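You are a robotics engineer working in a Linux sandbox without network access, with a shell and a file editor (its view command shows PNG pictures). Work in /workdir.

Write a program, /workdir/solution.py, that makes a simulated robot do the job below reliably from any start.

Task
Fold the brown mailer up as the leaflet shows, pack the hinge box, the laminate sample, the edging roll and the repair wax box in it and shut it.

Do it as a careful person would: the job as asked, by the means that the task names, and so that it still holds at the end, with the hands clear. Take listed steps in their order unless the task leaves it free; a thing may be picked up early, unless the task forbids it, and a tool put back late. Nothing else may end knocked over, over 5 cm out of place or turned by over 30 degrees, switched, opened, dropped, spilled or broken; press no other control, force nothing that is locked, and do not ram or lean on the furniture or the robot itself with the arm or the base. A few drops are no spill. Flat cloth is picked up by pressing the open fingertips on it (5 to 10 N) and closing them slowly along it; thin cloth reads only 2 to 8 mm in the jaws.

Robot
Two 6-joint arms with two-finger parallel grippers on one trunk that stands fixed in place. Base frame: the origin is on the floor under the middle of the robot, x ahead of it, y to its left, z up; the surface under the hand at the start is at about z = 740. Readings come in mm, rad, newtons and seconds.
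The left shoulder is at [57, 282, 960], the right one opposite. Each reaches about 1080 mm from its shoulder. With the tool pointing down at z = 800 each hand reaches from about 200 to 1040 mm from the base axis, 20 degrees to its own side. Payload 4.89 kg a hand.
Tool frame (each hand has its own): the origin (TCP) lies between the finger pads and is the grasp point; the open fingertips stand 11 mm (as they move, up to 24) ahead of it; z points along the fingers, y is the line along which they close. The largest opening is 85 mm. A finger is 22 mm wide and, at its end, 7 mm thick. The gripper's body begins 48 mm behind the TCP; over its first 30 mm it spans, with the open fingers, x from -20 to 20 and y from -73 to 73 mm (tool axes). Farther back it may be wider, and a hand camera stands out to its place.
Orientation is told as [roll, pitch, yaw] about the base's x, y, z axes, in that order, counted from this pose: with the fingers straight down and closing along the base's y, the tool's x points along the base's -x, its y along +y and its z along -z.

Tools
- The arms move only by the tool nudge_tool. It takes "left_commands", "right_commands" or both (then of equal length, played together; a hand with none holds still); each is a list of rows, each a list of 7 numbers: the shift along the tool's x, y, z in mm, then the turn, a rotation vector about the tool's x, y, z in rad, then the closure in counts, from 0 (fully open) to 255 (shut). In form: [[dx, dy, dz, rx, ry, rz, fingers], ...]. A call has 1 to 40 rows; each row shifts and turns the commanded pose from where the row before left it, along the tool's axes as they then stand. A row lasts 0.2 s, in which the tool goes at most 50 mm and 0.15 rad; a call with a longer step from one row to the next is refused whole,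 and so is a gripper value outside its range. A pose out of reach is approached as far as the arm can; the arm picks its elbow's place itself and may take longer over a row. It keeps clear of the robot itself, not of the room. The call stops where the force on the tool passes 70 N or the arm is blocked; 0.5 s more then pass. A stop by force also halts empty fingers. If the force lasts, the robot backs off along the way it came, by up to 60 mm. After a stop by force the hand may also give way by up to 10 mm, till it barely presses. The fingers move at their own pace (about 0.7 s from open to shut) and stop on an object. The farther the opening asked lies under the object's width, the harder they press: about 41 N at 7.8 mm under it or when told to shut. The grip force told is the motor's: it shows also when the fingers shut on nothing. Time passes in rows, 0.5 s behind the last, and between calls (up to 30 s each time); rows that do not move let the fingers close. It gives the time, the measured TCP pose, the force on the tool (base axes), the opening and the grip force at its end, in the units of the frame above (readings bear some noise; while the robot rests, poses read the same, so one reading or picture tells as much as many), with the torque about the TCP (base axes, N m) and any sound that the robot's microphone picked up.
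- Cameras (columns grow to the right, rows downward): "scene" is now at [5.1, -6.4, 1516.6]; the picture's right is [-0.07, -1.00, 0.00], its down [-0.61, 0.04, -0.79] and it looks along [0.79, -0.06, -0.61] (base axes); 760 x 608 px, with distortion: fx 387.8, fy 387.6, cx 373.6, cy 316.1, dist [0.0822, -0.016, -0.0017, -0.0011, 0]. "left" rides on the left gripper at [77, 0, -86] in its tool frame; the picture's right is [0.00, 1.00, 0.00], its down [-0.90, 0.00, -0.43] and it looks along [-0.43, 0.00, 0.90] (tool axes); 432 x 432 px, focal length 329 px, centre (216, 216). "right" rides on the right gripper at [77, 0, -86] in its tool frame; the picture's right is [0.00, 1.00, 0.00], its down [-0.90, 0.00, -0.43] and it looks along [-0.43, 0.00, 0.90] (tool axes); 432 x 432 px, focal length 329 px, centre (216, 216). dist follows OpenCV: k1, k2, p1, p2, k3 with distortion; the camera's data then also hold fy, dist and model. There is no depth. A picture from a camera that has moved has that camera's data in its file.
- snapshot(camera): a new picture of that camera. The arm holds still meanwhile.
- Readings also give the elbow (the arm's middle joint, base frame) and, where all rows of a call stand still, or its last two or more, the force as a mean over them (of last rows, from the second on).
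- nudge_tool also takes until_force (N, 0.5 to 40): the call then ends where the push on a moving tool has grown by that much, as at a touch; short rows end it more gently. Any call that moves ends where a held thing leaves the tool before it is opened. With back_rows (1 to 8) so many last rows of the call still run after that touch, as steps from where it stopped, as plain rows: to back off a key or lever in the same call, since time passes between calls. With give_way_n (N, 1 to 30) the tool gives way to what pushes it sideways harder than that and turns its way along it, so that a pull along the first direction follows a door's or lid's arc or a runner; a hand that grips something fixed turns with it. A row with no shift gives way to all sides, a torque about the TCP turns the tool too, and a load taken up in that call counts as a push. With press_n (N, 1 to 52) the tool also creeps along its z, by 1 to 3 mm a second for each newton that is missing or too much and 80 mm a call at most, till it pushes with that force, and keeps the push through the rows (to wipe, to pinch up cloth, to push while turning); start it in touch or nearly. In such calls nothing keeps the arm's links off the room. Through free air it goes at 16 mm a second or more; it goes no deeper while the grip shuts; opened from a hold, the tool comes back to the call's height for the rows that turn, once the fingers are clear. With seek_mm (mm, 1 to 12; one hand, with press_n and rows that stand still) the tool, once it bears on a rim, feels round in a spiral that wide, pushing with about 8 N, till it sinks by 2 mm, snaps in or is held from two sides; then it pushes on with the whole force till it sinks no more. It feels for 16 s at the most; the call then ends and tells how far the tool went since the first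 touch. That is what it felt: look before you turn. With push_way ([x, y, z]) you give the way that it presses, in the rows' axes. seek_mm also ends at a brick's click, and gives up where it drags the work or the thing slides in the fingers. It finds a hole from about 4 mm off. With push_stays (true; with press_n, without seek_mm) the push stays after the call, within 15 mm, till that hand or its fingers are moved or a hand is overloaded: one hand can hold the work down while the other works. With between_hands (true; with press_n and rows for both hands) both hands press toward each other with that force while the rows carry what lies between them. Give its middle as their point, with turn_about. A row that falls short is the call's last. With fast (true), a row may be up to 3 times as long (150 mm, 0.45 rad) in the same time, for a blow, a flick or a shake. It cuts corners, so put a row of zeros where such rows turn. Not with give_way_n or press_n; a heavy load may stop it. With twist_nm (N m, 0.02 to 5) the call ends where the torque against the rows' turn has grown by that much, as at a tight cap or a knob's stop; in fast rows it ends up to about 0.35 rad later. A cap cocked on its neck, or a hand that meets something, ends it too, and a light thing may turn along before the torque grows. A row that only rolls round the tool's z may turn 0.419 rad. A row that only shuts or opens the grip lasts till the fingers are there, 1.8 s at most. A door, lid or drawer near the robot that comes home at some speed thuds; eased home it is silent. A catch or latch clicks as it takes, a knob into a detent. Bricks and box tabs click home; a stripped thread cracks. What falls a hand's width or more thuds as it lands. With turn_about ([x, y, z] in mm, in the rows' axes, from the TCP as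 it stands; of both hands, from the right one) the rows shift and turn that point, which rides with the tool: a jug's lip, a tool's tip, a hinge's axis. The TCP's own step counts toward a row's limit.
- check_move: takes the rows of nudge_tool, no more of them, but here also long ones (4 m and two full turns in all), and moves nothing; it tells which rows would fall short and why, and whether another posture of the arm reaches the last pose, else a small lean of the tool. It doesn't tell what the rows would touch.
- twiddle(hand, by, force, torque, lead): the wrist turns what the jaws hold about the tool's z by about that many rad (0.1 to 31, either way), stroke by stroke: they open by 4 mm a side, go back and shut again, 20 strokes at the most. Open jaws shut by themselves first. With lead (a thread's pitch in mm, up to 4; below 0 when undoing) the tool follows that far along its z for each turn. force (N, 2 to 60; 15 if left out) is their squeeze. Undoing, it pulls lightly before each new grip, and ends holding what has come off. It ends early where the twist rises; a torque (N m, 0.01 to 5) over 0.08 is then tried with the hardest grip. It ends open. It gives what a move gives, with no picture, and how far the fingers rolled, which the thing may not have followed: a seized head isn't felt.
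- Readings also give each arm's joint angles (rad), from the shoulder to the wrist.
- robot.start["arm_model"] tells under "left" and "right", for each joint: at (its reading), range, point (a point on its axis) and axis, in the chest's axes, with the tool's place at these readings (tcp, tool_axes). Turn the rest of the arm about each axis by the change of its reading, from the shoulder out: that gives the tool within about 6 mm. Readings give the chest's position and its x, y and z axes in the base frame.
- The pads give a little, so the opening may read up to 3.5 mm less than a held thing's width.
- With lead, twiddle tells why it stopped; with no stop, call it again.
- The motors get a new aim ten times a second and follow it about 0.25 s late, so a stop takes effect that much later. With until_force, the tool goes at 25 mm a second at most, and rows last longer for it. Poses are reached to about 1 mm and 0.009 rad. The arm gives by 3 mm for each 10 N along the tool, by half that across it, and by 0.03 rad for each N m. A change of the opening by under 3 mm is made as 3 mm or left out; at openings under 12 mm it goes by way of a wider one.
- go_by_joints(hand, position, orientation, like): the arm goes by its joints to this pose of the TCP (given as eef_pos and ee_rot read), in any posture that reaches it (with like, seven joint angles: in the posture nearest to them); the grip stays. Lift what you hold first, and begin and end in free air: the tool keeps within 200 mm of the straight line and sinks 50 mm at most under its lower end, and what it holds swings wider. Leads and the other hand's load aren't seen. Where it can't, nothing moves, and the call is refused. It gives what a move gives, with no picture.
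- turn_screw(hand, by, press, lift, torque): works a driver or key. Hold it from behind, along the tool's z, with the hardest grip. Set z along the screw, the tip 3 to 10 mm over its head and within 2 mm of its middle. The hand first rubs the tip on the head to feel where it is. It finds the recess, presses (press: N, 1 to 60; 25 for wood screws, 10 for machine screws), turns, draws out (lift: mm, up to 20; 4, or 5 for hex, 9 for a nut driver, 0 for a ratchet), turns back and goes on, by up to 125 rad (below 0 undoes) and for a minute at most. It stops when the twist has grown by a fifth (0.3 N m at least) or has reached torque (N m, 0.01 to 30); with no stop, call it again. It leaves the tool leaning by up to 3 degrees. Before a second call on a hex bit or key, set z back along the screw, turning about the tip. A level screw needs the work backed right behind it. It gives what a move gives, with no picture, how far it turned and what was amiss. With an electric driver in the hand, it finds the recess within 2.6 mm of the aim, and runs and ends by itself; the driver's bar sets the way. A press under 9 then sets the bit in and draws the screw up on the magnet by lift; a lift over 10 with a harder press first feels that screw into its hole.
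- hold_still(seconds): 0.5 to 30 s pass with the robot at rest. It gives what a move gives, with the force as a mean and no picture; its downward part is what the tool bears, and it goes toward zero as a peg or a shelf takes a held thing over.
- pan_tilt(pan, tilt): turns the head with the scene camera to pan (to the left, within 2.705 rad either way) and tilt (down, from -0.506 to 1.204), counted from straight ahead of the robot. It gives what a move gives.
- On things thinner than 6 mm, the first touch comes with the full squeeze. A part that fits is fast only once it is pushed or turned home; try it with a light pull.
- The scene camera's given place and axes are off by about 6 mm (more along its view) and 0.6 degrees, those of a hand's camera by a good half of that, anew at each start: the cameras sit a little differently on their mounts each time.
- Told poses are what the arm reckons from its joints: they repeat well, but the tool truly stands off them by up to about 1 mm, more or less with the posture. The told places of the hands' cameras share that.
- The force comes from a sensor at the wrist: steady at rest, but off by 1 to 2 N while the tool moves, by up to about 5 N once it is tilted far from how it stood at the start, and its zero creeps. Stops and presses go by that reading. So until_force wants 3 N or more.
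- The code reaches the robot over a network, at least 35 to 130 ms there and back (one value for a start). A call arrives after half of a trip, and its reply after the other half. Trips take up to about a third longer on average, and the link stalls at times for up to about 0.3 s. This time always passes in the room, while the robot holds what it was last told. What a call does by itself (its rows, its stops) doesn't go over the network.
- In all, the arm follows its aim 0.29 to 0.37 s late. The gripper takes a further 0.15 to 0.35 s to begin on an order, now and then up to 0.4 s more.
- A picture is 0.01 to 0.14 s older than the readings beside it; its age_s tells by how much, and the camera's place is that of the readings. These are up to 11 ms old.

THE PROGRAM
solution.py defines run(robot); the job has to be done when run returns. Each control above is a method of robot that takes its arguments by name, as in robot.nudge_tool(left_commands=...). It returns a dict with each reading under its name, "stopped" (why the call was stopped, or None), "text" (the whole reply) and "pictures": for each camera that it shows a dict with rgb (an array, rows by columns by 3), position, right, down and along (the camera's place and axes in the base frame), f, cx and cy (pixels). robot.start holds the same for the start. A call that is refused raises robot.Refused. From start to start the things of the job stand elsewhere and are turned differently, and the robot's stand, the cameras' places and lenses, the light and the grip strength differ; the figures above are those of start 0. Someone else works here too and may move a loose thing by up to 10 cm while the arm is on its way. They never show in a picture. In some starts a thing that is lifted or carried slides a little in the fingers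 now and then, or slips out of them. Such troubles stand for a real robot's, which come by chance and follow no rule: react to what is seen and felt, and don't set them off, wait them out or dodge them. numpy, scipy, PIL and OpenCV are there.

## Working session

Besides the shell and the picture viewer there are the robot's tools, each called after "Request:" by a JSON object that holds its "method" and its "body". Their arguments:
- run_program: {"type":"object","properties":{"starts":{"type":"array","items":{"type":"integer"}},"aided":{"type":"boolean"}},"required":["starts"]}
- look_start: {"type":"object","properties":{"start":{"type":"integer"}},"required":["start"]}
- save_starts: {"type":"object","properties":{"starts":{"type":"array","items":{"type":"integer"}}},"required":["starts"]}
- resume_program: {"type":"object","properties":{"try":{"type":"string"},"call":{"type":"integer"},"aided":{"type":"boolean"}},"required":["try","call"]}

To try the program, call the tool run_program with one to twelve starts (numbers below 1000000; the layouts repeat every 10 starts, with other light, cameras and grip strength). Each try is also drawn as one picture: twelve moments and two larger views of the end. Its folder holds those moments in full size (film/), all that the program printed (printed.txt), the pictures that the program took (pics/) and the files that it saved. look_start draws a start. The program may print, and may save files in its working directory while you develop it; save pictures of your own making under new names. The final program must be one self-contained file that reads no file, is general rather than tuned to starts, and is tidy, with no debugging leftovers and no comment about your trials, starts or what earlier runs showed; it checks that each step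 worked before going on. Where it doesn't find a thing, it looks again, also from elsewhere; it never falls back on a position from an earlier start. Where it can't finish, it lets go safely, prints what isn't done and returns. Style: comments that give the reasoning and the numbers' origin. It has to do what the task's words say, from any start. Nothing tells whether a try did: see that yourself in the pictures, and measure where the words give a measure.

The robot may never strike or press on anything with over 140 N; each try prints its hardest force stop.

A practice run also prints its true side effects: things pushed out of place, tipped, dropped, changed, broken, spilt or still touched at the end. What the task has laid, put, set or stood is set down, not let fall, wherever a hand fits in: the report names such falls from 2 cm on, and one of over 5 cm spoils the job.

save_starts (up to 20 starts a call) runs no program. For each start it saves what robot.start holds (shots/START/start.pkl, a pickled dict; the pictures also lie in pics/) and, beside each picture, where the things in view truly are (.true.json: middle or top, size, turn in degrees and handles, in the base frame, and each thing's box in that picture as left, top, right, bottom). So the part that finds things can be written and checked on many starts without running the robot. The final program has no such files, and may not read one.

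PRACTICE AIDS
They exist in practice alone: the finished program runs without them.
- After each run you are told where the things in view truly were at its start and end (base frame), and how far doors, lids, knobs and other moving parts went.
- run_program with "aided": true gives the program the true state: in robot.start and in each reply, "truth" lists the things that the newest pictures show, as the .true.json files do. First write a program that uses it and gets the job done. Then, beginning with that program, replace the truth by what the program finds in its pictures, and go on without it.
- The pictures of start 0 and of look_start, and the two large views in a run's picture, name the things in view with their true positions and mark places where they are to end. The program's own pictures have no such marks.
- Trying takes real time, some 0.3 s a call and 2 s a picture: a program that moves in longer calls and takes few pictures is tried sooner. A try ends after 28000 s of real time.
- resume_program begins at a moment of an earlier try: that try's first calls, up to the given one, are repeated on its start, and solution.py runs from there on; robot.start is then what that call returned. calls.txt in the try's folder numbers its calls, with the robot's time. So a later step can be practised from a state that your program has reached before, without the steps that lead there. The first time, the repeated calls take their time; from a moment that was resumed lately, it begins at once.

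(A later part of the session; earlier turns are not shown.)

```bash
cd /workdir && cat src/e_lay.py
```

```text
# ---------------------------------------------------------------- finding and laying out

ROOM = Frame(0, 0, 0)
# Each hand packs one of the large things and one of the small. The wax box is gripped along its
# length (axis 0), so that the gripper's wide body lies along the tray's.
LARGE, SMALL = ('hinge box', 'laminate sample'), (WAX, ROLL)
PACK_AXIS = {**dict.fromkeys(LARGE, 1), **dict.fromkeys(SMALL, 0)}
BLANK_POINTS = np.vstack([rim[::3, 0] for rim in MAILER.rims.values()])
PIVOT = 40 * V      # every point 105 mm from here lies on card, however the blank is turned


def pivot_pose(frame):
    return np.array([*frame.world(PIVOT)[:2], frame.yaw])


def swept(way):
    """Points that the flat blank covers at poses along a way of (pivot x, pivot y, turn)."""
    poses = [a + (b - a) * t for a, b in zip(way, way[1:])
             for t in np.linspace(0, 1, 2 + int(max(norm((b - a)[:2]) / 20, abs(b - a)[2] / 6)))]
    return np.array([Frame(*pose).world(BLANK_POINTS - PIVOT) for pose in poses])


class Bench:
    """What is known of the table and the things on it, and the handling of loose things."""

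    def __init__(self, robot):
        self.robot, self.arms = robot, Arms(robot)
        # Blur moves an edge between card and table 0.75 pixels toward the darker card.
        self.state = {(camera, 'blur'): -0.75 for camera in ('left', 'right', 'scene')}
        self.grey, self.items, self.sides, self.table, self.others = {}, {}, {}, None, None

    @property
    def frame(self):
        return box_frame(self.state)

    @property
    def workplace(self):
        """The front wall overhangs the table, so that a finger can get under it."""
        return Frame(self.table[0] + 40, self.table[1], -90)

    def view(self, s=0):
        camera = SIDE.get(s, 'scene')
        picture = self.robot.snapshot(camera=camera)['pictures'][camera]
        view = View(camera, picture, self.arms.read(s, 'finger_gap') if s else 0)
        if camera not in self.grey:
            self.grey[camera] = table_grey(view)
        return view.balance(self.grey[camera])

    def overview(self, s, apart=290, lean=10):
        middle = self.table[1] if self.table else 0
        return np.array([600, middle - s * apart, 1150]), ori(180, lean, 180), FULL_GAP

    def locate_blank(self):
        """Coarsely in the scene picture, then exactly in those of the hands. Returns the views."""
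        for head in (None, (0, 0.7), (-0.3, 0.8), (0.3, 0.8)):
            self.arms.both({s: [self.overview(s, 340 if head else 290)] for s in SIDE}, rest=1)
            if head:
                self.robot.pan_tilt(pan=head[0], tilt=head[1])
            views = [self.view(s) for s in (0, 1, -1)]
            try:
                table = self.table or find_table(views[0], self.state)
            except Trouble:
                continue
            pose, match = find_blank(views[0], self.state, table)
            state, agree = fit(MAILER, views[1:], {**self.state, **pose},
                               {'x': 20, 'y': 20, 'yaw': 5}, (24, 16, 10, 6, 4, 3))
            if match > 0.55 and agree > 60:
                self.state, self.table = state, table
                return views
        raise Trouble('the flat mailer was not found')

    def measure_edge(self, views):
        edge, middle = self.table
        lines = grid(np.arange(edge + 45, edge - 45, -1.0), middle + np.arange(-500, 500, 8.0))
        self.table = (float(np.mean([grey_end(view, self.state, lines.swapaxes(0, 1))[0]
                                     for view in views])), middle)

    def survey(self):
        scene, *views = self.locate_blank()
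        self.calibrate()
        # The blank, now well placed, shows how the scene camera is off.
        self.state = fit(MAILER, [scene], self.state, camera_spread('scene', 6, 0.6),
                         (10, 6, 3, 2, 2))[0]
        self.table = find_table(scene, self.state)
        self.measure_edge(views)
        for name in sorted(ITEMS, key=lambda name: name != ROLL):
            self.items[name] = self.spot(name, views) or self.search(name)
        for pair in (LARGE, SMALL):
            self.sides.update(zip(sorted(pair, key=lambda name: self.items[name].xy[1]), (1, -1)))
        # Whatever else is brown on the table is the leaflet's pictures.
        points = grid(self.table[0] + np.arange(0, 600, 4), self.table[1] + np.arange(-600, 600, 4))
        pixels = scene.project(points, self.state)
        blank = cv2.dilate(MAILER.mask(scene, self.state), np.ones((13, 13)))
        brown = (sample(scene.warm, pixels) > 0.25) & (sample(blank, pixels) == 0)
        brown = cv2.erode(np.uint8(brown & on_table(points, self.table, 30)), np.ones((3, 3))) > 0
        for item in self.items.values():
            brown &= item.distance(points) > 35
        self.others = cKDTree(np.vstack([points[brown], 9999 * W]))

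    def spot(self, name, views, misfit=5.0, floor=0, sizes=None):
        """The item as these views show it over the table, or None."""
        def allowed(point):
            twin = [item for other, item in self.items.items()
                    if other != name and ITEMS[other][0] == ITEMS[name][0]]
            return on_table(point, self.table, 5) and all(t.distance(point) > 0 for t in twin)

        found = [find_item(view, self.state, name, allowed, floor, sizes) for view in views]
        found = [item for item in found if item and item.misfit < misfit]
        return min(found, key=lambda item: item.misfit, default=None)

    def search(self, name, hands=(1, -1)):
        """Looks for an item from several places high over the table."""
        for apart, lean in ((290, 10), (160, 20), (400, 0)):
            self.arms.both({s: [self.overview(s, apart, lean)] for s in hands}, rest=1)
            item = self.spot(name, [self.view(s) for s in hands])
            if item:
                return item
        item = self.spot(name, [self.view()])
        if not item:
            raise Trouble(f'the {name} was not found')
        return item

    def calibrate(self):
        """A hand camera's offset turns with the hand and the blank does not, so views of the
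        blank from three sides part the two."""
        y = np.clip(self.frame.world(PIVOT)[1], self.table[1] - 60, self.table[1] + 60)
        F, views = Frame(self.workplace.x, y, -90), []
        for u, v, w, camera in ((190, 70, 250, -165), (190, 90, 230, -10), (170, -20, 270, -90)):
            self.arms.both({s: [F.pose((s * u, v, w), ori(az(s, camera)))] for s in SIDE}, rest=2)
            views += [self.view(s) for s in SIDE]
        spread = {'x': 10, 'y': 10, 'yaw': 2,
                  **camera_spread('left', 3, 0.3), **camera_spread('right', 3, 0.3)}
        state, agree = fit(MAILER, views, self.state, spread, (12, 8, 4, 3, 3))
        if agree < 250:
            raise Trouble('the blank is not where it was laid')
        self.state = state

    # ------------------------------------------------------------ loose things

    def grasp(self, s, item, axes, leans, then=None):
        """The most upright grip that the hand reaches: (rotation in the room, width), or None.
        Axis 0 closes along the item's length and axis 1 along its width."""
        rivals = [other for other in self.items.values() if other.name != item.name]
        options = []
        for axis in axes:
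            cameras = (180, 135, 225) if item.round else (
                180 + wrap(item.frame.yaw + 90 * (axis == 0) - 180, 180),)
            for camera, lean, back in itertools.product(cameras, leans, (0, 180)):
                R, width = ori(camera, lean, camera + back), item.size[axis]
                fingers = item.frame.o + np.outer((-1, 1), R[:, 1]) * (width / 2 + 15)
                crowded = any(other.distance(fingers).min() < 14 for other in rivals)
                # The wrist's housing, 300 mm up, stands out 180 mm to the hand's own side; past
                # the table's right end there is 45 mm of room.
                housing = item.xy[1] - 300 * R[1, 2] - 180 * s
                if (lean or not back) and housing > self.table[1] - TABLE_SIZE[1] / 2 - 35:
                    options.append((lean + 60 * crowded + 40 * (width > 75), len(options), R, width))
        for _, _, R, width in sorted(options):
            way = [grip_pose(item.xy, w, R, width) for w in (120, 4)]
            if self.arms.reaches(s, *way, *([grip_pose(then, 4, R, width)] if then is not None else [])):
                return R, width
        return None

    def take(self, s, name, choose):
        """Grips an item and lifts it 15 mm. It is looked at from 150 and from 45 mm, since it may
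        be moved meanwhile. choose(item) gives the grip; returns it, or None if there is none."""
        arms, height = self.arms, 150
        for _ in range(8):
            item = self.items[name]
            grip = choose(item)
            if not grip:
                return None
            R, width = grip
            if height < 150:
                arms.move(s, grip_pose(item.xy, height, R, width), step=30, rest=2)
            else:
                arms.move(s, (*grip_pose(item.xy, height, R, width), FULL_GAP), rest=2)
            seen = self.spot(name, [self.view(s)], 3.0)
            if not seen or norm(seen.xy - item.xy) > 25:
                arms.move(s, grip_pose(item.xy, 150, R, width))
                self.items[name] = seen or self.spot(name, [self.view(s)]) or self.search(name, [s])
                height = 150
                continue
            self.items[name] = seen
            if height == 150:
                height = 45
                continue
            if not seen.round:
                R = rot(W, wrap(seen.frame.yaw - item.frame.yaw, 180)) @ R
            if self.close_on(s, seen.xy, R, width, 20):
                return grip
            height = 150
        raise Trouble(f'the {name} could not be gripped')

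    def close_on(self, s, xy, R, width, play, floor=0):
        """Comes down with the fingers `play` wider than the thing; returns whether it is held."""
        arms, gap = self.arms, min(FULL_GAP, width + play)
        arms.move(s, (*grip_pose(xy, floor + 32, R, width), gap), step=15)
        if not arms.move(s, grip_pose(xy, floor + 5, R, width), step=6, touch=12):
            # 6 mm under its width gives about 25 N: it holds, and spares a light carton.
            arms.move(s, gap=width - 6, rest=2)
            if arms.read(s, 'grip_force') > 8 and abs(arms.read(s, 'finger_gap') - width) < 5:
                arms.carrying = s
                arms.move(s, grip_pose(xy, floor + 20, R, width), step=8)
                return True
            arms.move(s, gap=gap, rest=1)
        arms.lift(s, 90)
        return False

    def set_down(self, s, xy, R, width, floor=0):
        """Lowers what is held to the height at which it was taken, and lets go."""
        arms = self.arms
        arms.move(s, grip_pose(xy, floor + 27, R, width), step=15)
        arms.move(s, grip_pose(xy, floor + 4, R, width), step=5, rest=1, touch=20)
        arms.carrying = None
        arms.move(s, gap=width + 5, rest=2)
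        arms.move(s, grip_pose(xy, floor + 27, R, width), step=8)

    def in_the_way(self, item, covered):
        """Of the blank, or of the hands, which fold within 250 mm to each side of it. An item
        should also lie on the side of the hand that is to pack it, and well within its reach."""
        u, v, _ = self.workplace.local(item.footprint()).T
        return (item.distance(covered).min() < 18 or (self.sides[item.name] * u).min() < 250
                or v.max() > 330)

    def bring(self, name, covered):
        """Puts an item at a free place beside the workplace, where its hand reaches it upright."""
        s, F = self.sides[name], self.workplace
        places = [F.world((s * u, v, 0)) for u in range(310, 440, 20) for v in range(20, 240, 20)]
        rivals = [other for other in self.items.values() if other.name != name]
        places = [p for p in places if np.linalg.norm(covered - p, axis=-1).min() > 65
                  and self.others.query(p)[0] > 130 and all(r.distance(p) > 75 for r in rivals)]
        if not places:
            raise Trouble(f'there is no free place for the {name}')
        xy = min(places, key=lambda p: norm(F.local(p) - (s * 310, 90, 0)))[:2]
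        for _ in range(4):
            hand = 1 if F.local(self.items[name].frame.o)[0] > 0 else -1
            try:
                grip = self.take(hand, name, lambda it: self.grasp(hand, it, (1, 0), (0, 12, 24), xy))
                if not grip:
                    raise Trouble(f'the {name} is out of reach')
                R, width = grip
                item = self.items[name]
                # Carried 40 mm up: over the other things, with little way to fall.
                self.arms.move(hand, *[grip_pose(p, 45, R, width) for p in (item.xy, xy)], step=25)
                self.set_down(hand, xy, R, width)
                self.items[name] = Item(name, item.size, *xy, item.frame.yaw)
                self.arms.move(hand, grip_pose(xy, 150, R, width))
                return
            except Slipped:
                self.arms.lift(hand, 110)
                self.items[name] = self.spot(name, [self.view(hand)]) or self.search(name, [hand])
        raise Trouble(f'the {name} keeps slipping')

    # ------------------------------------------------------------ laying the blank

    def plan_way(self):
        """Slides the blank straight to the workplace, or first to a place where it can be turned:
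        whichever keeps it off the leaflet, overhangs least and has the fewest things in its way."""
        start, goal = pivot_pose(self.frame), pivot_pose(self.workplace)
        goal[2] = start[2] + wrap(goal[2] - start[2])
        ways = [[start, goal]]
        for x, y in itertools.product((20, 70, 120), (-120, -60, 0)):
            via = goal[:2] + (x, y)
            ways.append([start, np.append(via, start[2]), np.append(via, goal[2]), goal])

        def cost(way):
            points = swept(way)
            # The leaflet's pictures have a white margin of up to 35 mm.
            near = np.maximum(55 - self.others.query(points)[0].min(1), 0).max()
            overhang = max(self.table[0] - points[..., 0].min() - 100, 0)
            hit = sum(self.in_the_way(item, points) for item in self.items.values())
            return 30 * near + 6 * overhang + 80 * hit + 60 * len(way)

        return min(ways, key=cost)

    def slide(self, goal):
        """Two shut fingers press on the blank with about 10 N and move it, by 50 degrees at most:
        they grip card better than the table does. Returns whether that was the whole way."""
        start = pivot_pose(self.frame)
        turn = wrap(goal[2] - start[2])
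        share = min(1, 50 / max(abs(turn), 1))

        def finger(s, t, w):
            middle = start[:2] + (goal - start)[:2] * share * t
            offset = rot(W, turn * share * (t - 0.5)) @ (-105 * s * V)
            return (*ROOM.pose(np.append(middle, w) + offset, ori(180, 24, 180 + 55 * s)), 0)

        self.arms.both({s: [finger(s, 0, 100), finger(s, 0, 40), finger(s, 0, 12)] for s in SIDE})
        self.arms.both({s: [finger(s, 0, -1)] for s in SIDE}, step=4)
        self.arms.both({s: [finger(s, t / 7, -1) for t in range(8)] for s in SIDE}, step=8)
        self.arms.both({s: [finger(s, 1, 40)] for s in SIDE}, step=10)
        return share == 1

    def lay_out(self):
        way = self.plan_way()
        for _ in range(30):
            start = pivot_pose(self.frame)
            way[0] = np.append(start[:2], way[1][2] + wrap(start[2] - way[1][2]))
            covered = swept(way)
            blocking = [name for name, item in self.items.items() if self.in_the_way(item, covered)]
            miss = way[1] - way[0]
            if blocking:
                self.bring(blocking[0], covered)
            elif len(way) > 2 and norm(miss[:2]) < 15 and abs(miss[2]) < 8:
                way.pop(1)
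                continue
            elif norm(miss[:2]) > 3.5 or abs(miss[2]) > 1.2:
                self.slide(way[1])
            else:
                # Here the cameras see the blank as they will see it while it is folded.
                self.calibrate()
                scene = self.locate_blank()[0]
                self.state = fit(MAILER, [scene], self.state, camera_spread('scene', 4, 0.4),
                                 (4, 2, 2))[0]
                return
            views = self.locate_blank()[1:]
            for name, item in self.items.items():
                self.items[name] = self.spot(name, views) or item
        raise Trouble('the blank could not be laid at the edge of the table')


def camera_spread(camera, shift, turn):
    return {(camera, i): shift if i < 3 else turn for i in range(6)}


def grip_pose(xy, height, R, width):
    """Fingertips at an opening of `width` about xy, their lowest corner `height` over the table."""
    return ROOM.pose((*xy, height + 11 * abs(R[2, 0])), R, tips(width))
```

```bash
cd /workdir && cat src/a_geo.py src/d_arms.py
```

```text
import contextlib
import itertools
import math
import re

import cv2
import numpy as np
from scipy.optimize import least_squares
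from scipy.spatial import cKDTree
from scipy.spatial.transform import Rotation

# ---------------------------------------------------------------- geometry
# Lengths are in mm, angles in degrees. A Frame has its origin on the table; the box's frame
# has u to the right, v from the front wall to the lid, and w up.

U, V, W = np.eye(3)
TABLE_Z = 740.0
TOOL_DOWN = np.diag([-1.0, 1.0, -1.0])


class Trouble(Exception):
    """A step did not work."""


def sind(a):
    return math.sin(math.radians(a))


def cosd(a):
    return math.cos(math.radians(a))


def wrap(a, period=360):
    return (a + period / 2) % period - period / 2


def norm(v):
    return float(np.linalg.norm(v))


def lin(x, xs, ys):
    return float(np.interp(x, xs, ys))


def rot(axis, angle):
    return cv2.Rodrigues(np.array(axis, float) * math.radians(angle))[0]


class Frame:
    def __init__(self, x, y, yaw):
        self.x, self.y, self.yaw = x, y, yaw
        self.o, self.R = np.array([x, y, TABLE_Z]), rot(W, yaw)

    def world(self, p):
        return np.array(p, float) @ self.R.T + self.o

    def local(self, p):
        return (np.array(p, float) - self.o) @ self.R

    def pose(self, p, R, point=(0, 0, 24.1)):
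        """Tool pose that puts a point of the tool (by default the shut fingertips) at p."""
        R = self.R @ R
        return self.world(p) - R @ np.array(point, float), R


# ---------------------------------------------------------------- the mailer
# Outlines of the flat blank, measured in rectified pictures. The card is 3 mm thick and each
# panel turns about a crease at half that height. Entries: parent, point on the crease, axis
# (a positive angle folds as the leaflet shows), outline.

def both_halves(half):
    return half + [(-u, v) for u, v in half[::-1]]


def make_panels():
    ear = [(100, 67.5), (159.7, 67.5), (159.7, 109.2), (135, 122.7), (100, 125.3)]
    inner = [(173.1, 61.5), (234, 58.5), (234, 46), (237, 45), (237, 23), (234, 22)]
    panels = {
        'base': (None, None, None, both_halves([(103.4, -64), (103.4, 64)])),
        'front': ('base', (0, -64), -U, both_halves(
            [(100, -64), (100, -127.3), (10, -127.3), (7, -120), (0.1, -117.3)])),
        'back': ('base', (0, 64), U, both_halves([(100, 64), (100, 127)])),
        'lid': ('back', (0, 127), U, both_halves([(92.2, 127), (92.2, 251.7)])),
        'flap': ('lid', (0, 251.7), U, both_halves(
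            [(87.5, 251.7), (87.5, 288), (82, 302), (68, 308)])),
    }
    for s, side in SIDE.items():
        for name, parent, u, outline in (
                ('front ear', 'front', 100, [(a, -b) for a, b in ear]),
                ('back ear', 'back', 100, ear),
                ('outer', 'base', 103.4,
                 [(103.4, -65.5), (166.3, -65.5), (166.3, 65.5), (103.4, 65.5)]),
                ('top', side + ' outer', 166.3,
                 [(166.3, -61.5), (173.1, -61.5), (173.1, 61.5), (166.3, 61.5)]),
                ('inner', side + ' top', 173.1,
                 [(a, -b) for a, b in inner] + inner[::-1]),
                ('wing', 'lid', 92.2,
                 [(92.2, 128), (110, 136), (131.5, 155.5), (146, 182), (146.2, 225.5),
                  (92.2, 244.4)])):
            panels[f'{side} {name}'] = (parent, (s * u, 0), -s * V, [(s * a, b) for a, b in outline])
    return panels


SIDE = {1: 'right', -1: 'left'}
PANELS = make_panels()


# ---------------------------------------------------------------- moving
# A hand is named by its side s: +1 right, -1 left. A waypoint is (position, rotation) of the
# TCP in the room, with the opening as a third entry where it changes.

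FULL_GAP = 85.2


def ori(camera=-90, lean=0, toward=0):
    """Fingers down with the camera on the side `camera` (an azimuth, from u to v), and then the
    wrist leant toward the azimuth `toward`."""
    x = np.array([cosd(camera), sind(camera), 0])
    return rot((-sind(toward), cosd(toward), 0), lean) @ np.stack([x, np.cross(-W, x), -W], 1)


def az(s, azimuth):
    """An azimuth given for the right hand, mirrored for the left."""
    return azimuth if s > 0 else 180 - azimuth


def tips(gap, y=0.0):
    """The fingertips in the tool frame: they swing on 56.8 mm links, from 11 to 24 mm ahead."""
    return 0, y, math.sqrt(56.8 ** 2 - (gap / 2 - 5.4) ** 2) - 32.4


def standoff(normal, R):
    """From the middle of the card to the middle of the shut 22 x 14 mm fingertips touching it."""
    return 1.5 + 11 * abs(normal @ R[:, 0]) + 7 * abs(normal @ R[:, 1])


def split(R):
    """A rotation as lean and twist. Blending these never winds the wrist the long way round."""
    axis = np.cross(W, -R[:, 2])
    lean = axis / max(norm(axis), 1e-9) * math.atan2(norm(axis), -R[2, 2])
    twist = Rotation.from_rotvec(-lean).as_matrix() @ R @ TOOL_DOWN.T
    return np.array([lean[0], lean[1], math.atan2(twist[1, 0], twist[0, 0])])


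def join(a):
    return (Rotation.from_rotvec([a[0], a[1], 0])
            * Rotation.from_rotvec([0, 0, a[2]])).as_matrix() @ TOOL_DOWN


def rows_needed(a, b, step):
    """Rows between two waypoints, at most `step` mm and 0.12 rad each (0.15 is allowed)."""
    return max(1, math.ceil(max(norm(b[0] - a[0]) / step,
                                norm(split(b[1]) - split(a[1])) / 0.1217) - 1e-6))


def blend(a, b, n):
    sa, sb = split(a[1]), split(b[1])
    return [(a[0] + (b[0] - a[0]) * t, join(sa + (sb - sa) * t), a[2] + (b[2] - a[2]) * t)
            for t in np.arange(1, n + 1) / n]


def as_rows(start, way):
    rows, (p, R) = [], start[:2]
    for q, Q, gap in way:
        turn = Rotation.from_matrix(R.T @ Q).as_rotvec()
        closure = round(min(max(255 * (1 - gap / FULL_GAP), 0), 255))
        rows.append([*map(float, R.T @ (q - p)), *map(float, turn), int(closure)])
        p, R = q, Q
    return rows


class Slipped(Trouble):
    """The thing being carried has left the fingers."""


class Arms:
    def __init__(self, robot):
        self.robot, self.last = robot, robot.start
        self.aim = {s: (*self.pose(s), self.read(s, 'finger_gap')) for s in SIDE}
        self.clicks, self.carrying = 0, None

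    def read(self, s, name):
        return self.last[f'{SIDE[s]}_{name}']

    def pose(self, s):
        R = Rotation.from_euler('xyz', self.read(s, 'ee_rot')).as_matrix() @ TOOL_DOWN
        return np.array(self.read(s, 'eef_pos'), float), R

    def force(self, s):
        return np.array(self.read(s, 'wrist_force'))

    def height(self, s):
        """Of the shut fingertips over the table."""
        p, R = self.pose(s)
        return (p + R @ tips(0))[2] - TABLE_Z

    def shifted(self, s, shift):
        return self.aim[s][0] + shift, self.aim[s][1]

    def wait(self, seconds):
        self.last = self.robot.hold_still(seconds=seconds)

    def reaches(self, s, *way):
        poses = [self.aim[s]] + [(p, R, self.aim[s][2]) for p, R in way]
        dense = [w for a, b in zip(poses, poses[1:]) for w in blend(a, b, 6)]
        reply = self.robot.check_move(**{SIDE[s] + '_commands': as_rows(self.aim[s], dense)})
        return not falls_short(reply['text'])

    def play(self, ways, **options):
        rows = {SIDE[s] + '_commands': as_rows(self.aim[s], way) for s, way in ways.items()}
        self.last = self.robot.nudge_tool(**rows, **options)
        self.clicks += self.last['text'].count('click')
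        self.aim.update({s: way[-1] for s, way in ways.items()})
        stopped = self.last['stopped']
        if not stopped:
            if falls_short(self.last['text']):
                self.aim.update({s: (*self.pose(s), self.aim[s][2]) for s in ways})
                raise Trouble('a pose is out of reach')
            return None
        # After a stop both hands' commands count from where they are, so a hand that was
        # holding the mailer down has to be told to press again.
        row = re.search(r'row (\d+)', stopped)
        row = min(int(row.group(1)) if row else 1, *map(len, ways.values())) - 1
        idle = {s: aim for s, aim in self.aim.items() if s not in ways}
        self.aim = {s: (*self.pose(s), (ways[s][row] if s in ways else idle[s])[2]) for s in SIDE}
        for s, aim in idle.items():
            if 2 < norm(aim[0] - self.aim[s][0]) < 40:
                self.play({s: blend(self.aim[s], aim, 3)})
        return row, stopped

    def both(self, ways, step=45, rest=0, touch=None):
        """Takes each hand through its waypoints, in step with the other. With `touch` (N) the
        move ends at such a push; returns whether it did."""
        dense, now = {s: [] for s in ways}, {s: self.aim[s] for s in ways}
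        for i in range(max(map(len, ways.values()))):
            goal = {s: (*way[min(i, len(way) - 1)], now[s][2])[:3] for s, way in ways.items()}
            n = max(rows_needed(now[s], goal[s], step) for s in ways)
            for s in ways:
                dense[s] += blend(now[s], goal[s], n)
            now = goal
        dense = {s: way + way[-1:] * rest for s, way in dense.items()}
        jolts = 0
        while any(dense.values()):
            stop = self.play({s: way[:40] for s, way in dense.items()},
                             **({'until_force': touch} if touch else {}))
            if self.carrying and self.read(self.carrying, 'grip_force') < 5:
                self.carrying = None
                raise Slipped('a thing slipped out of the fingers')
            if not stop:
                dense = {s: way[40:] for s, way in dense.items()}
                continue
            jolt = any(f'{SIDE[s]} hand' in stop[1] for s in SIDE if s not in ways)
            jolts += jolt
            if 'left the tool' in stop[1] or (jolt and jolts < 3):
                # Card sliding out from between the fingers, or jolting the hand that holds the
                # mailer down, is part of folding: carry on.
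                n = max(rows_needed(self.aim[s], way[stop[0]], step) for s, way in dense.items())
                dense = {s: blend(self.aim[s], way[stop[0]], n) + way[stop[0] + 1:]
                         for s, way in dense.items()}
            elif touch:
                return True
            else:
                raise Trouble('the arm was stopped: ' + stop[1])
        return False

    def move(self, s, *way, gap=None, **options):
        """One hand through its waypoints; `gap` sets its opening from the first row on."""
        if gap is not None:
            self.aim[s] = (*self.aim[s][:2], gap)
        return self.both({s: list(way) or [self.aim[s]]}, **options)

    def lift(self, s, height):
        """Eases off whatever the hand presses on, then goes straight up."""
        p, R = self.pose(s)[0], self.aim[s][1]
        self.move(s, (p + 5 * W, R), step=8)
        self.move(s, (p + height * W, R), step=40)


def falls_short(text):
    return 'out of reach' in text or 'short' in text
```

```bash
cd /workdir && cat src/g_pack.py src/h_shut.py final_run.py
```

```text
# ---------------------------------------------------------------- packing
# Inside, the tray measures 190 x 125 mm. The large things go along the back wall and the small ones
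# before them. The lid's wings need 7 mm along the sides, and its flap 8 mm along the front.

FLOOR = 3


def places_for(name, s):
    """Where the gripper's width lets it set a thing down, and where the thing is to end: (u, v)."""
    if name in LARGE:
        u = s * (82 - ITEMS[name][1][0] / 2)
        return (u, 0), (u, 36)
    return ((s * 20, -20), (s * 48, -20)) if name == WAX else ((s * 33, -20),) * 2


class Packer(Tray):
    def __init__(self, robot):
        super().__init__(robot)
        self.holder, self.packed = 0, []

    def hold_rim(self, s, depth):
        """Hand s presses on the outer edge of its side wall, leaning out of the wing's way; the
        other one lets go."""
        arms, F, R = self.arms, self.frame, ori(az(s, 0), 32, az(s, -66))
        if self.holder != s:
            arms.move(s, F.pose((s * 190, -10, 150), R), F.pose((s * 115, -14, 100), R), gap=0)
            arms.move(s, F.pose((s * 110, -14, 80), R), step=15)
        arms.move(s, F.pose((s * 110, -14, 70), R),
                  F.pose((s * (110 - depth / 20), -14 - depth / 10, 70 - depth), R), step=5)
        if arms.force(s)[2] < 4:
            raise Trouble('the hand does not bear on the side wall')
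        if self.holder == -s:
            self.leave_rim()
        self.holder = s

    def leave_rim(self):
        s, self.holder = self.holder, 0
        self.arms.lift(s, 20)
        self.arms.move(s, self.arms.shifted(s, self.frame.R @ (s * 60, -10, 30)))
        self.stand_by(s)

    def beside(self, s, u=270, height=125):
        """On the way between the tray and the table, clear of the lid's wing."""
        R = self.arms.aim[s][1]
        return self.frame.pose((s * u, -12, height), self.frame.R.T @ R, tips(45))

    def placed(self, name, place):
        return Item(name, ITEMS[name][1], *self.frame.world((*place, 0))[:2], self.frame.yaw)

    def inside(self, item):
        u, v, _ = self.frame.local(item.frame.o)
        return abs(u) < 98 and abs(v) < 64

    def peer(self, s, u, v=5):
        """A picture from over the tray, or from over the table beside it."""
        self.arms.move(s, (*self.frame.pose((u, v, 120), ori(), tips(FULL_GAP)), FULL_GAP), rest=2)
        return self.view(s)

    def shove(self, s, start, end, R, gap):
        """Fingertips on the floor of the tray push a thing to its place."""
        def at(p, w):
            return (*self.frame.pose((*p, w), R, tips(gap)), gap)

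        self.arms.move(s, at(start, 90), at(start, 35))
        if not self.arms.move(s, at(start, 11), step=8, touch=10):
            self.arms.move(s, at(end, 11), step=6, rest=1)
            self.arms.move(s, at(0.9 * np.array(end) + 0.1 * np.array(start), 14))
        self.arms.lift(s, 105)

    def drag(self, s, item, xy, yaw):
        """Two fingertips press on a thing with about 10 N and move it: they grip it better than
        what it lies on does. The camera is kept off the lid and the other hand."""
        arms, F, gap = self.arms, self.frame, 26
        turn = 0 if item.round else wrap(yaw - item.frame.yaw, 180)
        camera = F.yaw + az(s, -65)
        if not item.round:
            camera += wrap(item.frame.yaw + turn / 2 + 90 - camera, 180) - turn / 2
        arms.move(s, *[(*grip_pose(item.xy, w, ori(camera), gap), gap) for w in (120, 92)])
        if arms.move(s, grip_pose(item.xy, 12, ori(camera), gap), step=8, touch=4):
            w = arms.height(s) - 3
            arms.move(s, grip_pose(item.xy, w, ori(camera), gap))
            arms.move(s, grip_pose(xy, w, ori(camera + turn), gap), step=6, rest=1)
        arms.lift(s, 120 - arms.height(s))

    def find_fallen(self, s, name):
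        """Looks under the hand, in the tray, beside it and all over. It may lie on any face."""
        a, b, c = ITEMS[name][1]
        sizes = [(a, b, c), (a, c, b), (b, c, a)]
        self.arms.lift(s, max(120 - self.arms.height(s), 10))
        u, v, _ = self.frame.local(self.arms.pose(s)[0])
        for place in ((u, v if abs(u) > 230 else 5), (s * 10, 5), (s * 190, 5), (s * 330, 40)):
            view = self.peer(s, *place)
            item = self.spot(name, [view], 8, 0, sizes)
            if item:
                self.items[name] = self.inside(item) and self.spot(name, [view], 8, FLOOR, sizes) or item
                return
        self.items[name] = self.search(name, [s])

    def free_fallen(self, s, name):
        """One move toward a fallen thing's lying where it can be gripped; False once it does."""
        F, item = self.frame, self.items[name]
        u, v, _ = F.local(item.footprint()).T
        if self.inside(item):
            goal = self.placed(name, places_for(name, s)[0])
        else:
            goal = Item(name, item.size, *F.world((s * 220, 20, 0))[:2], item.frame.yaw)
        if item.size != ITEMS[name][1]:
            across = item.frame.R[:2, 1]
            self.drag(s, item, item.xy + 32 * across * np.sign(across @ (goal.xy - item.xy)),
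                      item.frame.yaw)
        elif (goal.distance(item.footprint()).max() > 7 if self.inside(item) else
              ((abs(u) < 150) & (v < 130)).any()):
            self.drag(s, item, goal.xy, goal.frame.yaw)
        else:
            return False
        self.find_fallen(s, name)
        return True

    def put_in(self, s, name):
        """One go at getting a thing from where it lies to its place; returns whether it is there."""
        arms, F, item = self.arms, self.frame, self.items[name]
        (u, v), end = places_for(name, s)
        xy, R = F.world((u, v, 0))[:2], F.R @ ori(az(s, 0) if name in LARGE else -90)
        width = item.size[PACK_AXIS[name]]
        if self.inside(item):
            Q = R if item.round else rot(W, wrap(item.frame.yaw - F.yaw, 180)) @ R
            arms.move(s, (*grip_pose(item.xy, 100, Q, width), width + 10))
            if not self.close_on(s, item.xy, Q, width, 10, FLOOR):
                self.find_fallen(s, name)
                return False
        else:
            arms.move(s, self.beside(s))
            if not self.take(s, name, lambda it: self.grasp(s, it, [PACK_AXIS[name]], [0])):
                self.bring(name, F.world(BLANK_POINTS))
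                return False
            # It travels just above the other things, and rises only to cross the wall.
            arms.move(s, arms.shifted(s, 18 * W), grip_pose(F.world((s * 230, -5, 0))[:2], 38, R, width),
                      *[grip_pose(F.world((a, -5, 0))[:2], 90, R, width) for a in (s * 175, u)], step=35)
        self.set_down(s, xy, R, width, FLOOR)
        arms.move(s, grip_pose(xy, 90, R, width), step=25)
        if name in LARGE:
            self.shove(s, (u, -38), (u, 0.5), ori(-90, 6, 90), 15)
        elif name == WAX:
            self.shove(s, (-s * 34, v), (-s * 1.5, v), ori(-90, 12, az(s, 0)), 0)
        self.items[name] = self.placed(name, end)
        self.packed.append(name)
        return True

    def arrange(self, s):
        """Checks the things that this hand has packed, and corrects any that lies 5 mm off."""
        for _ in range(5):
            view = self.peer(s, s * 25)
            for name in (name for name in self.packed if self.sides[name] == s):
                item = self.spot(name, [view], 8, FLOOR)
                if not (item and self.inside(item)):
                    self.packed.remove(name)
                    return
                self.items[name], goal = item, self.placed(name, places_for(name, s)[1])
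                if goal.distance(item.footprint()).max() > 5:
                    self.drag(s, item, goal.xy, goal.frame.yaw)
                    break
            else:
                return

    def pack(self, name):
        s = self.sides[name]
        if self.holder != -s:
            self.hold_rim(-s, 10)
        for _ in range(12):
            try:
                if self.free_fallen(s, name) or not self.put_in(s, name):
                    continue
            except Slipped:
                print(f'The {name} slipped out of the fingers.')
            else:
                self.arrange(s)
                if name in self.packed:
                    self.arms.move(s, self.beside(s))
                    return
            self.find_fallen(s, name)
        raise Trouble(f'the {name} could not be put in')


# ---------------------------------------------------------------- shutting
# The lid turns about the top of the back wall. Its opening is counted from shut (0); left alone
# it stands at about 113 degrees.

LID_HINGE, LID_LENGTH = np.array([0, 64, 64.5]), 124.7


def lid_axes(opening):
    """Along the lid from its hinge, and out of its inner face."""
    return (np.array([0, -cosd(opening), sind(opening)]),
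            np.array([0, -sind(opening), -cosd(opening)]))


def wing_fork_way(F, s, opening, angle, gap, turn=None):
    """Fingers astride a wing, coming from above and outside; they lead it by 8 degrees."""
    along, inward = lid_axes(opening)
    turn = angle + 8 * (angle > 0) if turn is None else turn
    out = s * cosd(turn) * U + sind(turn) * inward
    x, z = cosd(55) * out - sind(55) * along, -sind(55) * out - cosd(55) * along
    p = LID_HINGE + 62 * along + s * (92.2 + 24 * cosd(angle)) * U + 24 * sind(angle) * inward
    return (*F.pose(p, np.stack([x, np.cross(z, x), z], 1), tips(gap)), gap)


def wing_push_way(F, s, opening, angle, clear=0.0):
    """Shut fingertips on the outer face of a wing."""
    along, inward = lid_axes(opening)
    R = ori(az(s, lin(angle, (30, 130), (-90, -60))), lin(angle, (30, 130), (50, 35)),
            az(s, lin(angle, (0, 60, 140), (18, 0, -55))))
    radius, normal = lin(angle, (0, 90), (41, 44)), s * sind(angle) * U - cosd(angle) * inward
    return F.pose(LID_HINGE + lin(angle, (0, 90), (52, 62)) * along
                  + s * (92.2 + radius * cosd(angle)) * U + radius * sind(angle) * inward
                  + normal * (clear + standoff(normal, R)), R)


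def flap_way(F, s, opening, angle, gap, lean, radius=22):
    """Fingers astride the flap."""
    p = (LID_HINGE + LID_LENGTH * lid_axes(opening)[0] + radius * lid_axes(opening - angle)[0]
         + s * 40 * U)
    return (*F.pose(p, ori(az(s, 0), lean, -90), tips(gap)), gap)


def lid_way(F, s, opening, clear=0.0):
    """Shut fingertips on the lid's outer face."""
    along, inward = lid_axes(opening)
    R = ori(-90, lin(opening, (50, 110), (0, 12)), az(s, 0))
    return F.pose(LID_HINGE + 108 * along - inward * (clear + standoff(inward, R)) + s * 10 * U, R)


def rear_finger_way(F, s, opening, gap, lean, radius=89):
    """The rear finger of the open hand on the lid."""
    along, inward = lid_axes(opening)
    return (*F.pose(LID_HINGE + radius * along - 1.5 * inward + s * 25 * U,
                    ori(az(s, 0), lean, -90), tips(gap, -s * gap / 2)), gap)


def tuck_way(F, s, opening, angle):
    """One fingertip on the lid and one on the flap, each 36 mm from the crease between them."""
    (along, inward), (down, inside) = lid_axes(opening), lid_axes(opening - angle)
    crease = LID_HINGE + LID_LENGTH * along + s * 25 * U
    a, b = crease - 36 * along - 1.5 * inward, crease + 36 * down - 1.5 * inside
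    gap = norm(a - b)
    return (*F.pose((a + b) / 2, ori(az(s, 0), angle / 2 - opening, -90), tips(gap)), gap)


class Job(Packer):
    @property
    def opening(self):
        return 180 - self.state['back'] - self.state['lid']

    def fold_wing(self, s):
        name = SIDE[s] + ' wing'
        self.hold_rim(-s, 22)
        self.stand_by(s)
        self.look([s, 0])
        if self.state[name] < 25:
            self.turn_wing(s)
        self.push_wing(s)
        self.state.update(back=90, lid=-22)
        self.check_fold(s, name, (-10, 100), 80)

    def turn_wing(self, s):
        """A push from behind would swing the whole lid, so the wing is first turned in the fingers."""
        arms, F = self.arms, self.frame
        p, R, gap = wing_fork_way(F, s, self.opening, 0, 70)
        arms.move(s, (F.pose((s * 230, 20, 170), ori())[0], R, gap), (p - 60 * R[:, 2], R))
        arms.move(s, (p, R), step=15)
        arms.move(s, *[wing_fork_way(F, s, b, 0, g) for b, g in ((self.opening, 40), (110, 20), (108, 8))],
                  step=10, rest=3)
        arms.move(s, *[wing_fork_way(F, s, 108, a, 8) for a in (10, 20, 35, 50, 65, 80)], step=12)
        arms.move(s, *[wing_fork_way(F, s, 110, a, g, a) for a, g in ((65, 10), (50, 20), (40, 36))],
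                  step=15)
        arms.move(s, arms.shifted(s, -60 * arms.aim[s][1][:, 2]), step=20)

    def push_wing(self, s):
        """From the side, right over onto the lid."""
        arms, F = self.arms, self.frame
        p, R = wing_push_way(F, s, 118, 20, 10)
        arms.move(s, (p + F.R @ (s * 60, 0, 30), R, 0))
        arms.move(s, (p, R), step=20)
        arms.move(s, *[wing_push_way(F, s, lin(a, (30, 80, 150), (114, 106, 112)), a)
                       for a in (*range(30, 170, 15), 178)], step=10)
        arms.wait(4)
        arms.move(s, *[wing_push_way(F, s, 112, a) for a in range(160, 50, -20)], step=20)
        arms.move(s, arms.shifted(s, F.R @ (s * 70, -20, 40)))
        self.stand_by(s)

    def fold_flap(self, s):
        """Turned between the fingers by 100 degrees, it stays at about 57."""
        if self.holder == s:
            self.hold_rim(-s, 22)
            self.look([s, 0])
        arms, F = self.arms, self.frame
        p, R, gap = flap_way(F, s, self.opening, 0, 80, 5)
        arms.move(s, F.pose((s * 200, 0, 250), ori(az(s, -45), 10, -90)), (p + 60 * W, R, gap))
        arms.move(s, (p, R), step=15)
        arms.move(s, *[flap_way(F, s, b, 0, g, 0) for b, g in ((105, 60), (98, 40), (92, 20), (90, 8))],
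                  step=10, rest=3)
        angles = (10, 20, 30, 40, 55, 70, 85, 100)
        openings = np.interp(angles, (20, 100), (90, 115))
        arms.move(s, *[flap_way(F, s, b, a, 8, 98 - b + a) for a, b in zip(angles, openings)], step=12)
        arms.wait(3)
        arms.move(s, *[flap_way(F, s, 112, a, g, a - 22) for a, g in ((85, 8), (70, 10), (58, 30))],
                  step=15)
        arms.move(s, flap_way(F, s, 112, 58, 30, 36, 85), step=20)
        arms.move(s, F.pose((s * 200, 0, 230), ori(-90, 20, az(s, 0))), gap=0)
        self.stand_by(s)
        self.state['flap'] = 57
        self.look([s, 0], {'flap': (0, 90), 'lid': (-30, 20)})
        if self.state['flap'] < 40:
            raise Trouble('the flap is not folded')

    def lower_lid(self, s):
        """Brings the wings down into the tray. One that lands on a wall is felt as a push."""
        arms, F = self.arms, self.frame
        p, R = lid_way(F, s, 122, 8)
        arms.move(s, F.pose((s * 170, 60, 200), F.R.T @ R), (p + F.R @ (s * 130, 0, 0), R), (p, R), gap=0)
        arms.move(s, *[lid_way(F, s, b) for b in (110, 100, 90, 80)], step=10)
        blocked = arms.move(s, *[lid_way(F, s, b) for b in range(70, 20, -10)], step=10, touch=8)
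        if not blocked:
            arms.wait(3)
            arms.move(s, *[lid_way(F, s, b) for b in range(40, 90, 10)], step=20)
        arms.lift(s, 70)
        arms.move(s, F.pose((s * 200, 0, 230), ori(-90, 20, az(s, 0))))
        self.stand_by(s)
        self.state['lid'] = 33
        self.look([s, 0], {'lid': (-30, 60), 'flap': (0, 90)})
        if blocked:
            raise Trouble('a wing met a side wall')

    def shut(self, s):
        """Two fingertips close the angle between lid and flap while they bring the flap's edge
        down behind the front wall. Then the rear one presses the lid home."""
        if not self.holder:
            self.hold_rim(-s, 22)
        arms, F = self.arms, self.frame
        p, R, gap = rear_finger_way(F, s, 72, 80, -12, 95)
        arms.move(s, F.pose((s * 200, 0, 230), ori(az(s, -45))), (p + 50 * W, R, gap))
        arms.move(s, (p, R), rear_finger_way(F, s, 62, 75, -14, 92), rear_finger_way(F, s, 52, 70, -16),
                  step=12)
        arms.move(s, *[tuck_way(F, s, *a) for a in ((46, 68), (42, 78), (38, 92), (34, 106), (31, 114),
                                                    (26, 116), (20, 113))], step=6)
        arms.move(s, rear_finger_way(F, s, 19, 60, 25), rear_finger_way(F, s, 18, 84, 10), step=10)
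        # The lid sinks between the side walls, right beside the holding fingers: they leave first.
        self.leave_rim()
        arms.move(s, *[rear_finger_way(F, s, b, 84, 5) for b in (12, 6, 0, -3)], step=5)
        arms.wait(4)
        blocked = arms.force(s)[2] > 12
        arms.move(s, arms.shifted(s, 60 * W), step=10)
        # Only from low at the side does a lid that stands ajar change the mailer's outline.
        arms.move(s, (*F.pose((s * 170, 0, 150), ori(az(s, 0), 45, az(s, 0))), FULL_GAP), rest=1)
        self.state['flap'] = 90
        self.check_fold(s, 'lid', (-30, 90), 86)
        if blocked:
            raise Trouble('the lid met something')
        self.stand_by(s)

    def let_go(self):
        """Sets down whatever is held, frees the fingers and takes both hands up."""
        arms = self.arms
        # The hand that holds the mailer down has shut fingers, and goes last.
        for s in sorted(SIDE, key=lambda s: -arms.read(s, 'finger_gap')):
            with contextlib.suppress(Trouble, self.robot.Refused):
                gap = arms.read(s, 'finger_gap')
                if s == arms.carrying:
                    arms.carrying = None
                    arms.move(s, arms.shifted(s, -arms.height(s) * W), step=6, touch=8)
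                    arms.move(s, gap=gap + 8, rest=2)
                elif gap > 4:
                    arms.move(s, gap=max(gap, 70), rest=2)
                arms.lift(s, max(180 - arms.height(s), 10))

    def steps(self):
        """What is to be done, in the leaflet's order. The back wall goes up with the right hand
        under the lid; then the hands take turns, each on its own side."""
        def packing(turn, pair):
            return lambda: self.pack(next(name for name in pair
                                          if self.sides[name] == turn * self.sides[WAX]))

        def fold(*args):
            return lambda: self.insist(*args)

        def close(step):
            # The open lid is at the end of the reach, so the nearer arm works on it.
            return lambda: self.insist(1 if self.table[1] < -25 else -1, step)

        return [
            ('find the mailer and the things', self.survey),
            ('lay the blank at the edge of the table', self.lay_out),
            ('raise the back wall', self.raise_back_wall),
            ('hold the base with the left hand', lambda: self.hold_flat(-1)),
            ('raise the front wall', fold(1, self.fold_front_wall)),
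            ('fold the right back ear', fold(1, self.fold_ear, 1)),
            ('fold the right front ear', fold(1, self.fold_ear, -1)),
            ('hold the base with the right hand', lambda: self.change_hands(1)),
            ('fold the left back ear', fold(-1, self.fold_ear, 1)),
            ('fold the left front ear', fold(-1, self.fold_ear, -1)),
            ('set the long walls upright', fold(-1, self.square_walls)),
            ('lock the left side wall', lambda: self.lock_side(-1, False)),
            ('hold the tray with the left hand', lambda: self.change_hands(-1)),
            ('bend the right wing out of the way', lambda: self.bend_wing_back(1)),
            ('lock the right side wall', lambda: self.lock_side(1, True)),
            ('pack the first thing', packing(1, LARGE)),
            ('pack the second thing', packing(1, SMALL)),
            ('pack the third thing', packing(-1, LARGE)),
            ('pack the fourth thing', packing(-1, SMALL)),
            ('fold the right wing', fold(1, self.fold_wing)),
            ('fold the left wing', fold(-1, self.fold_wing)),
            ('fold the tuck flap', close(self.fold_flap)),
            ('lower the lid', close(self.lower_lid)),
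            ('tuck the flap in and shut the lid', close(self.shut)),
        ]


def run(robot):
    job = Job(robot)
    steps = job.steps()
    for done, (_, step) in enumerate(steps):
        try:
            step()
        except (Trouble, robot.Refused) as trouble:
            job.let_go()
            print(f'Stopped: {trouble}. Not done:', '; '.join(name for name, _ in steps[done:]))
            return
    print('The mailer is folded, packed and shut.')
```

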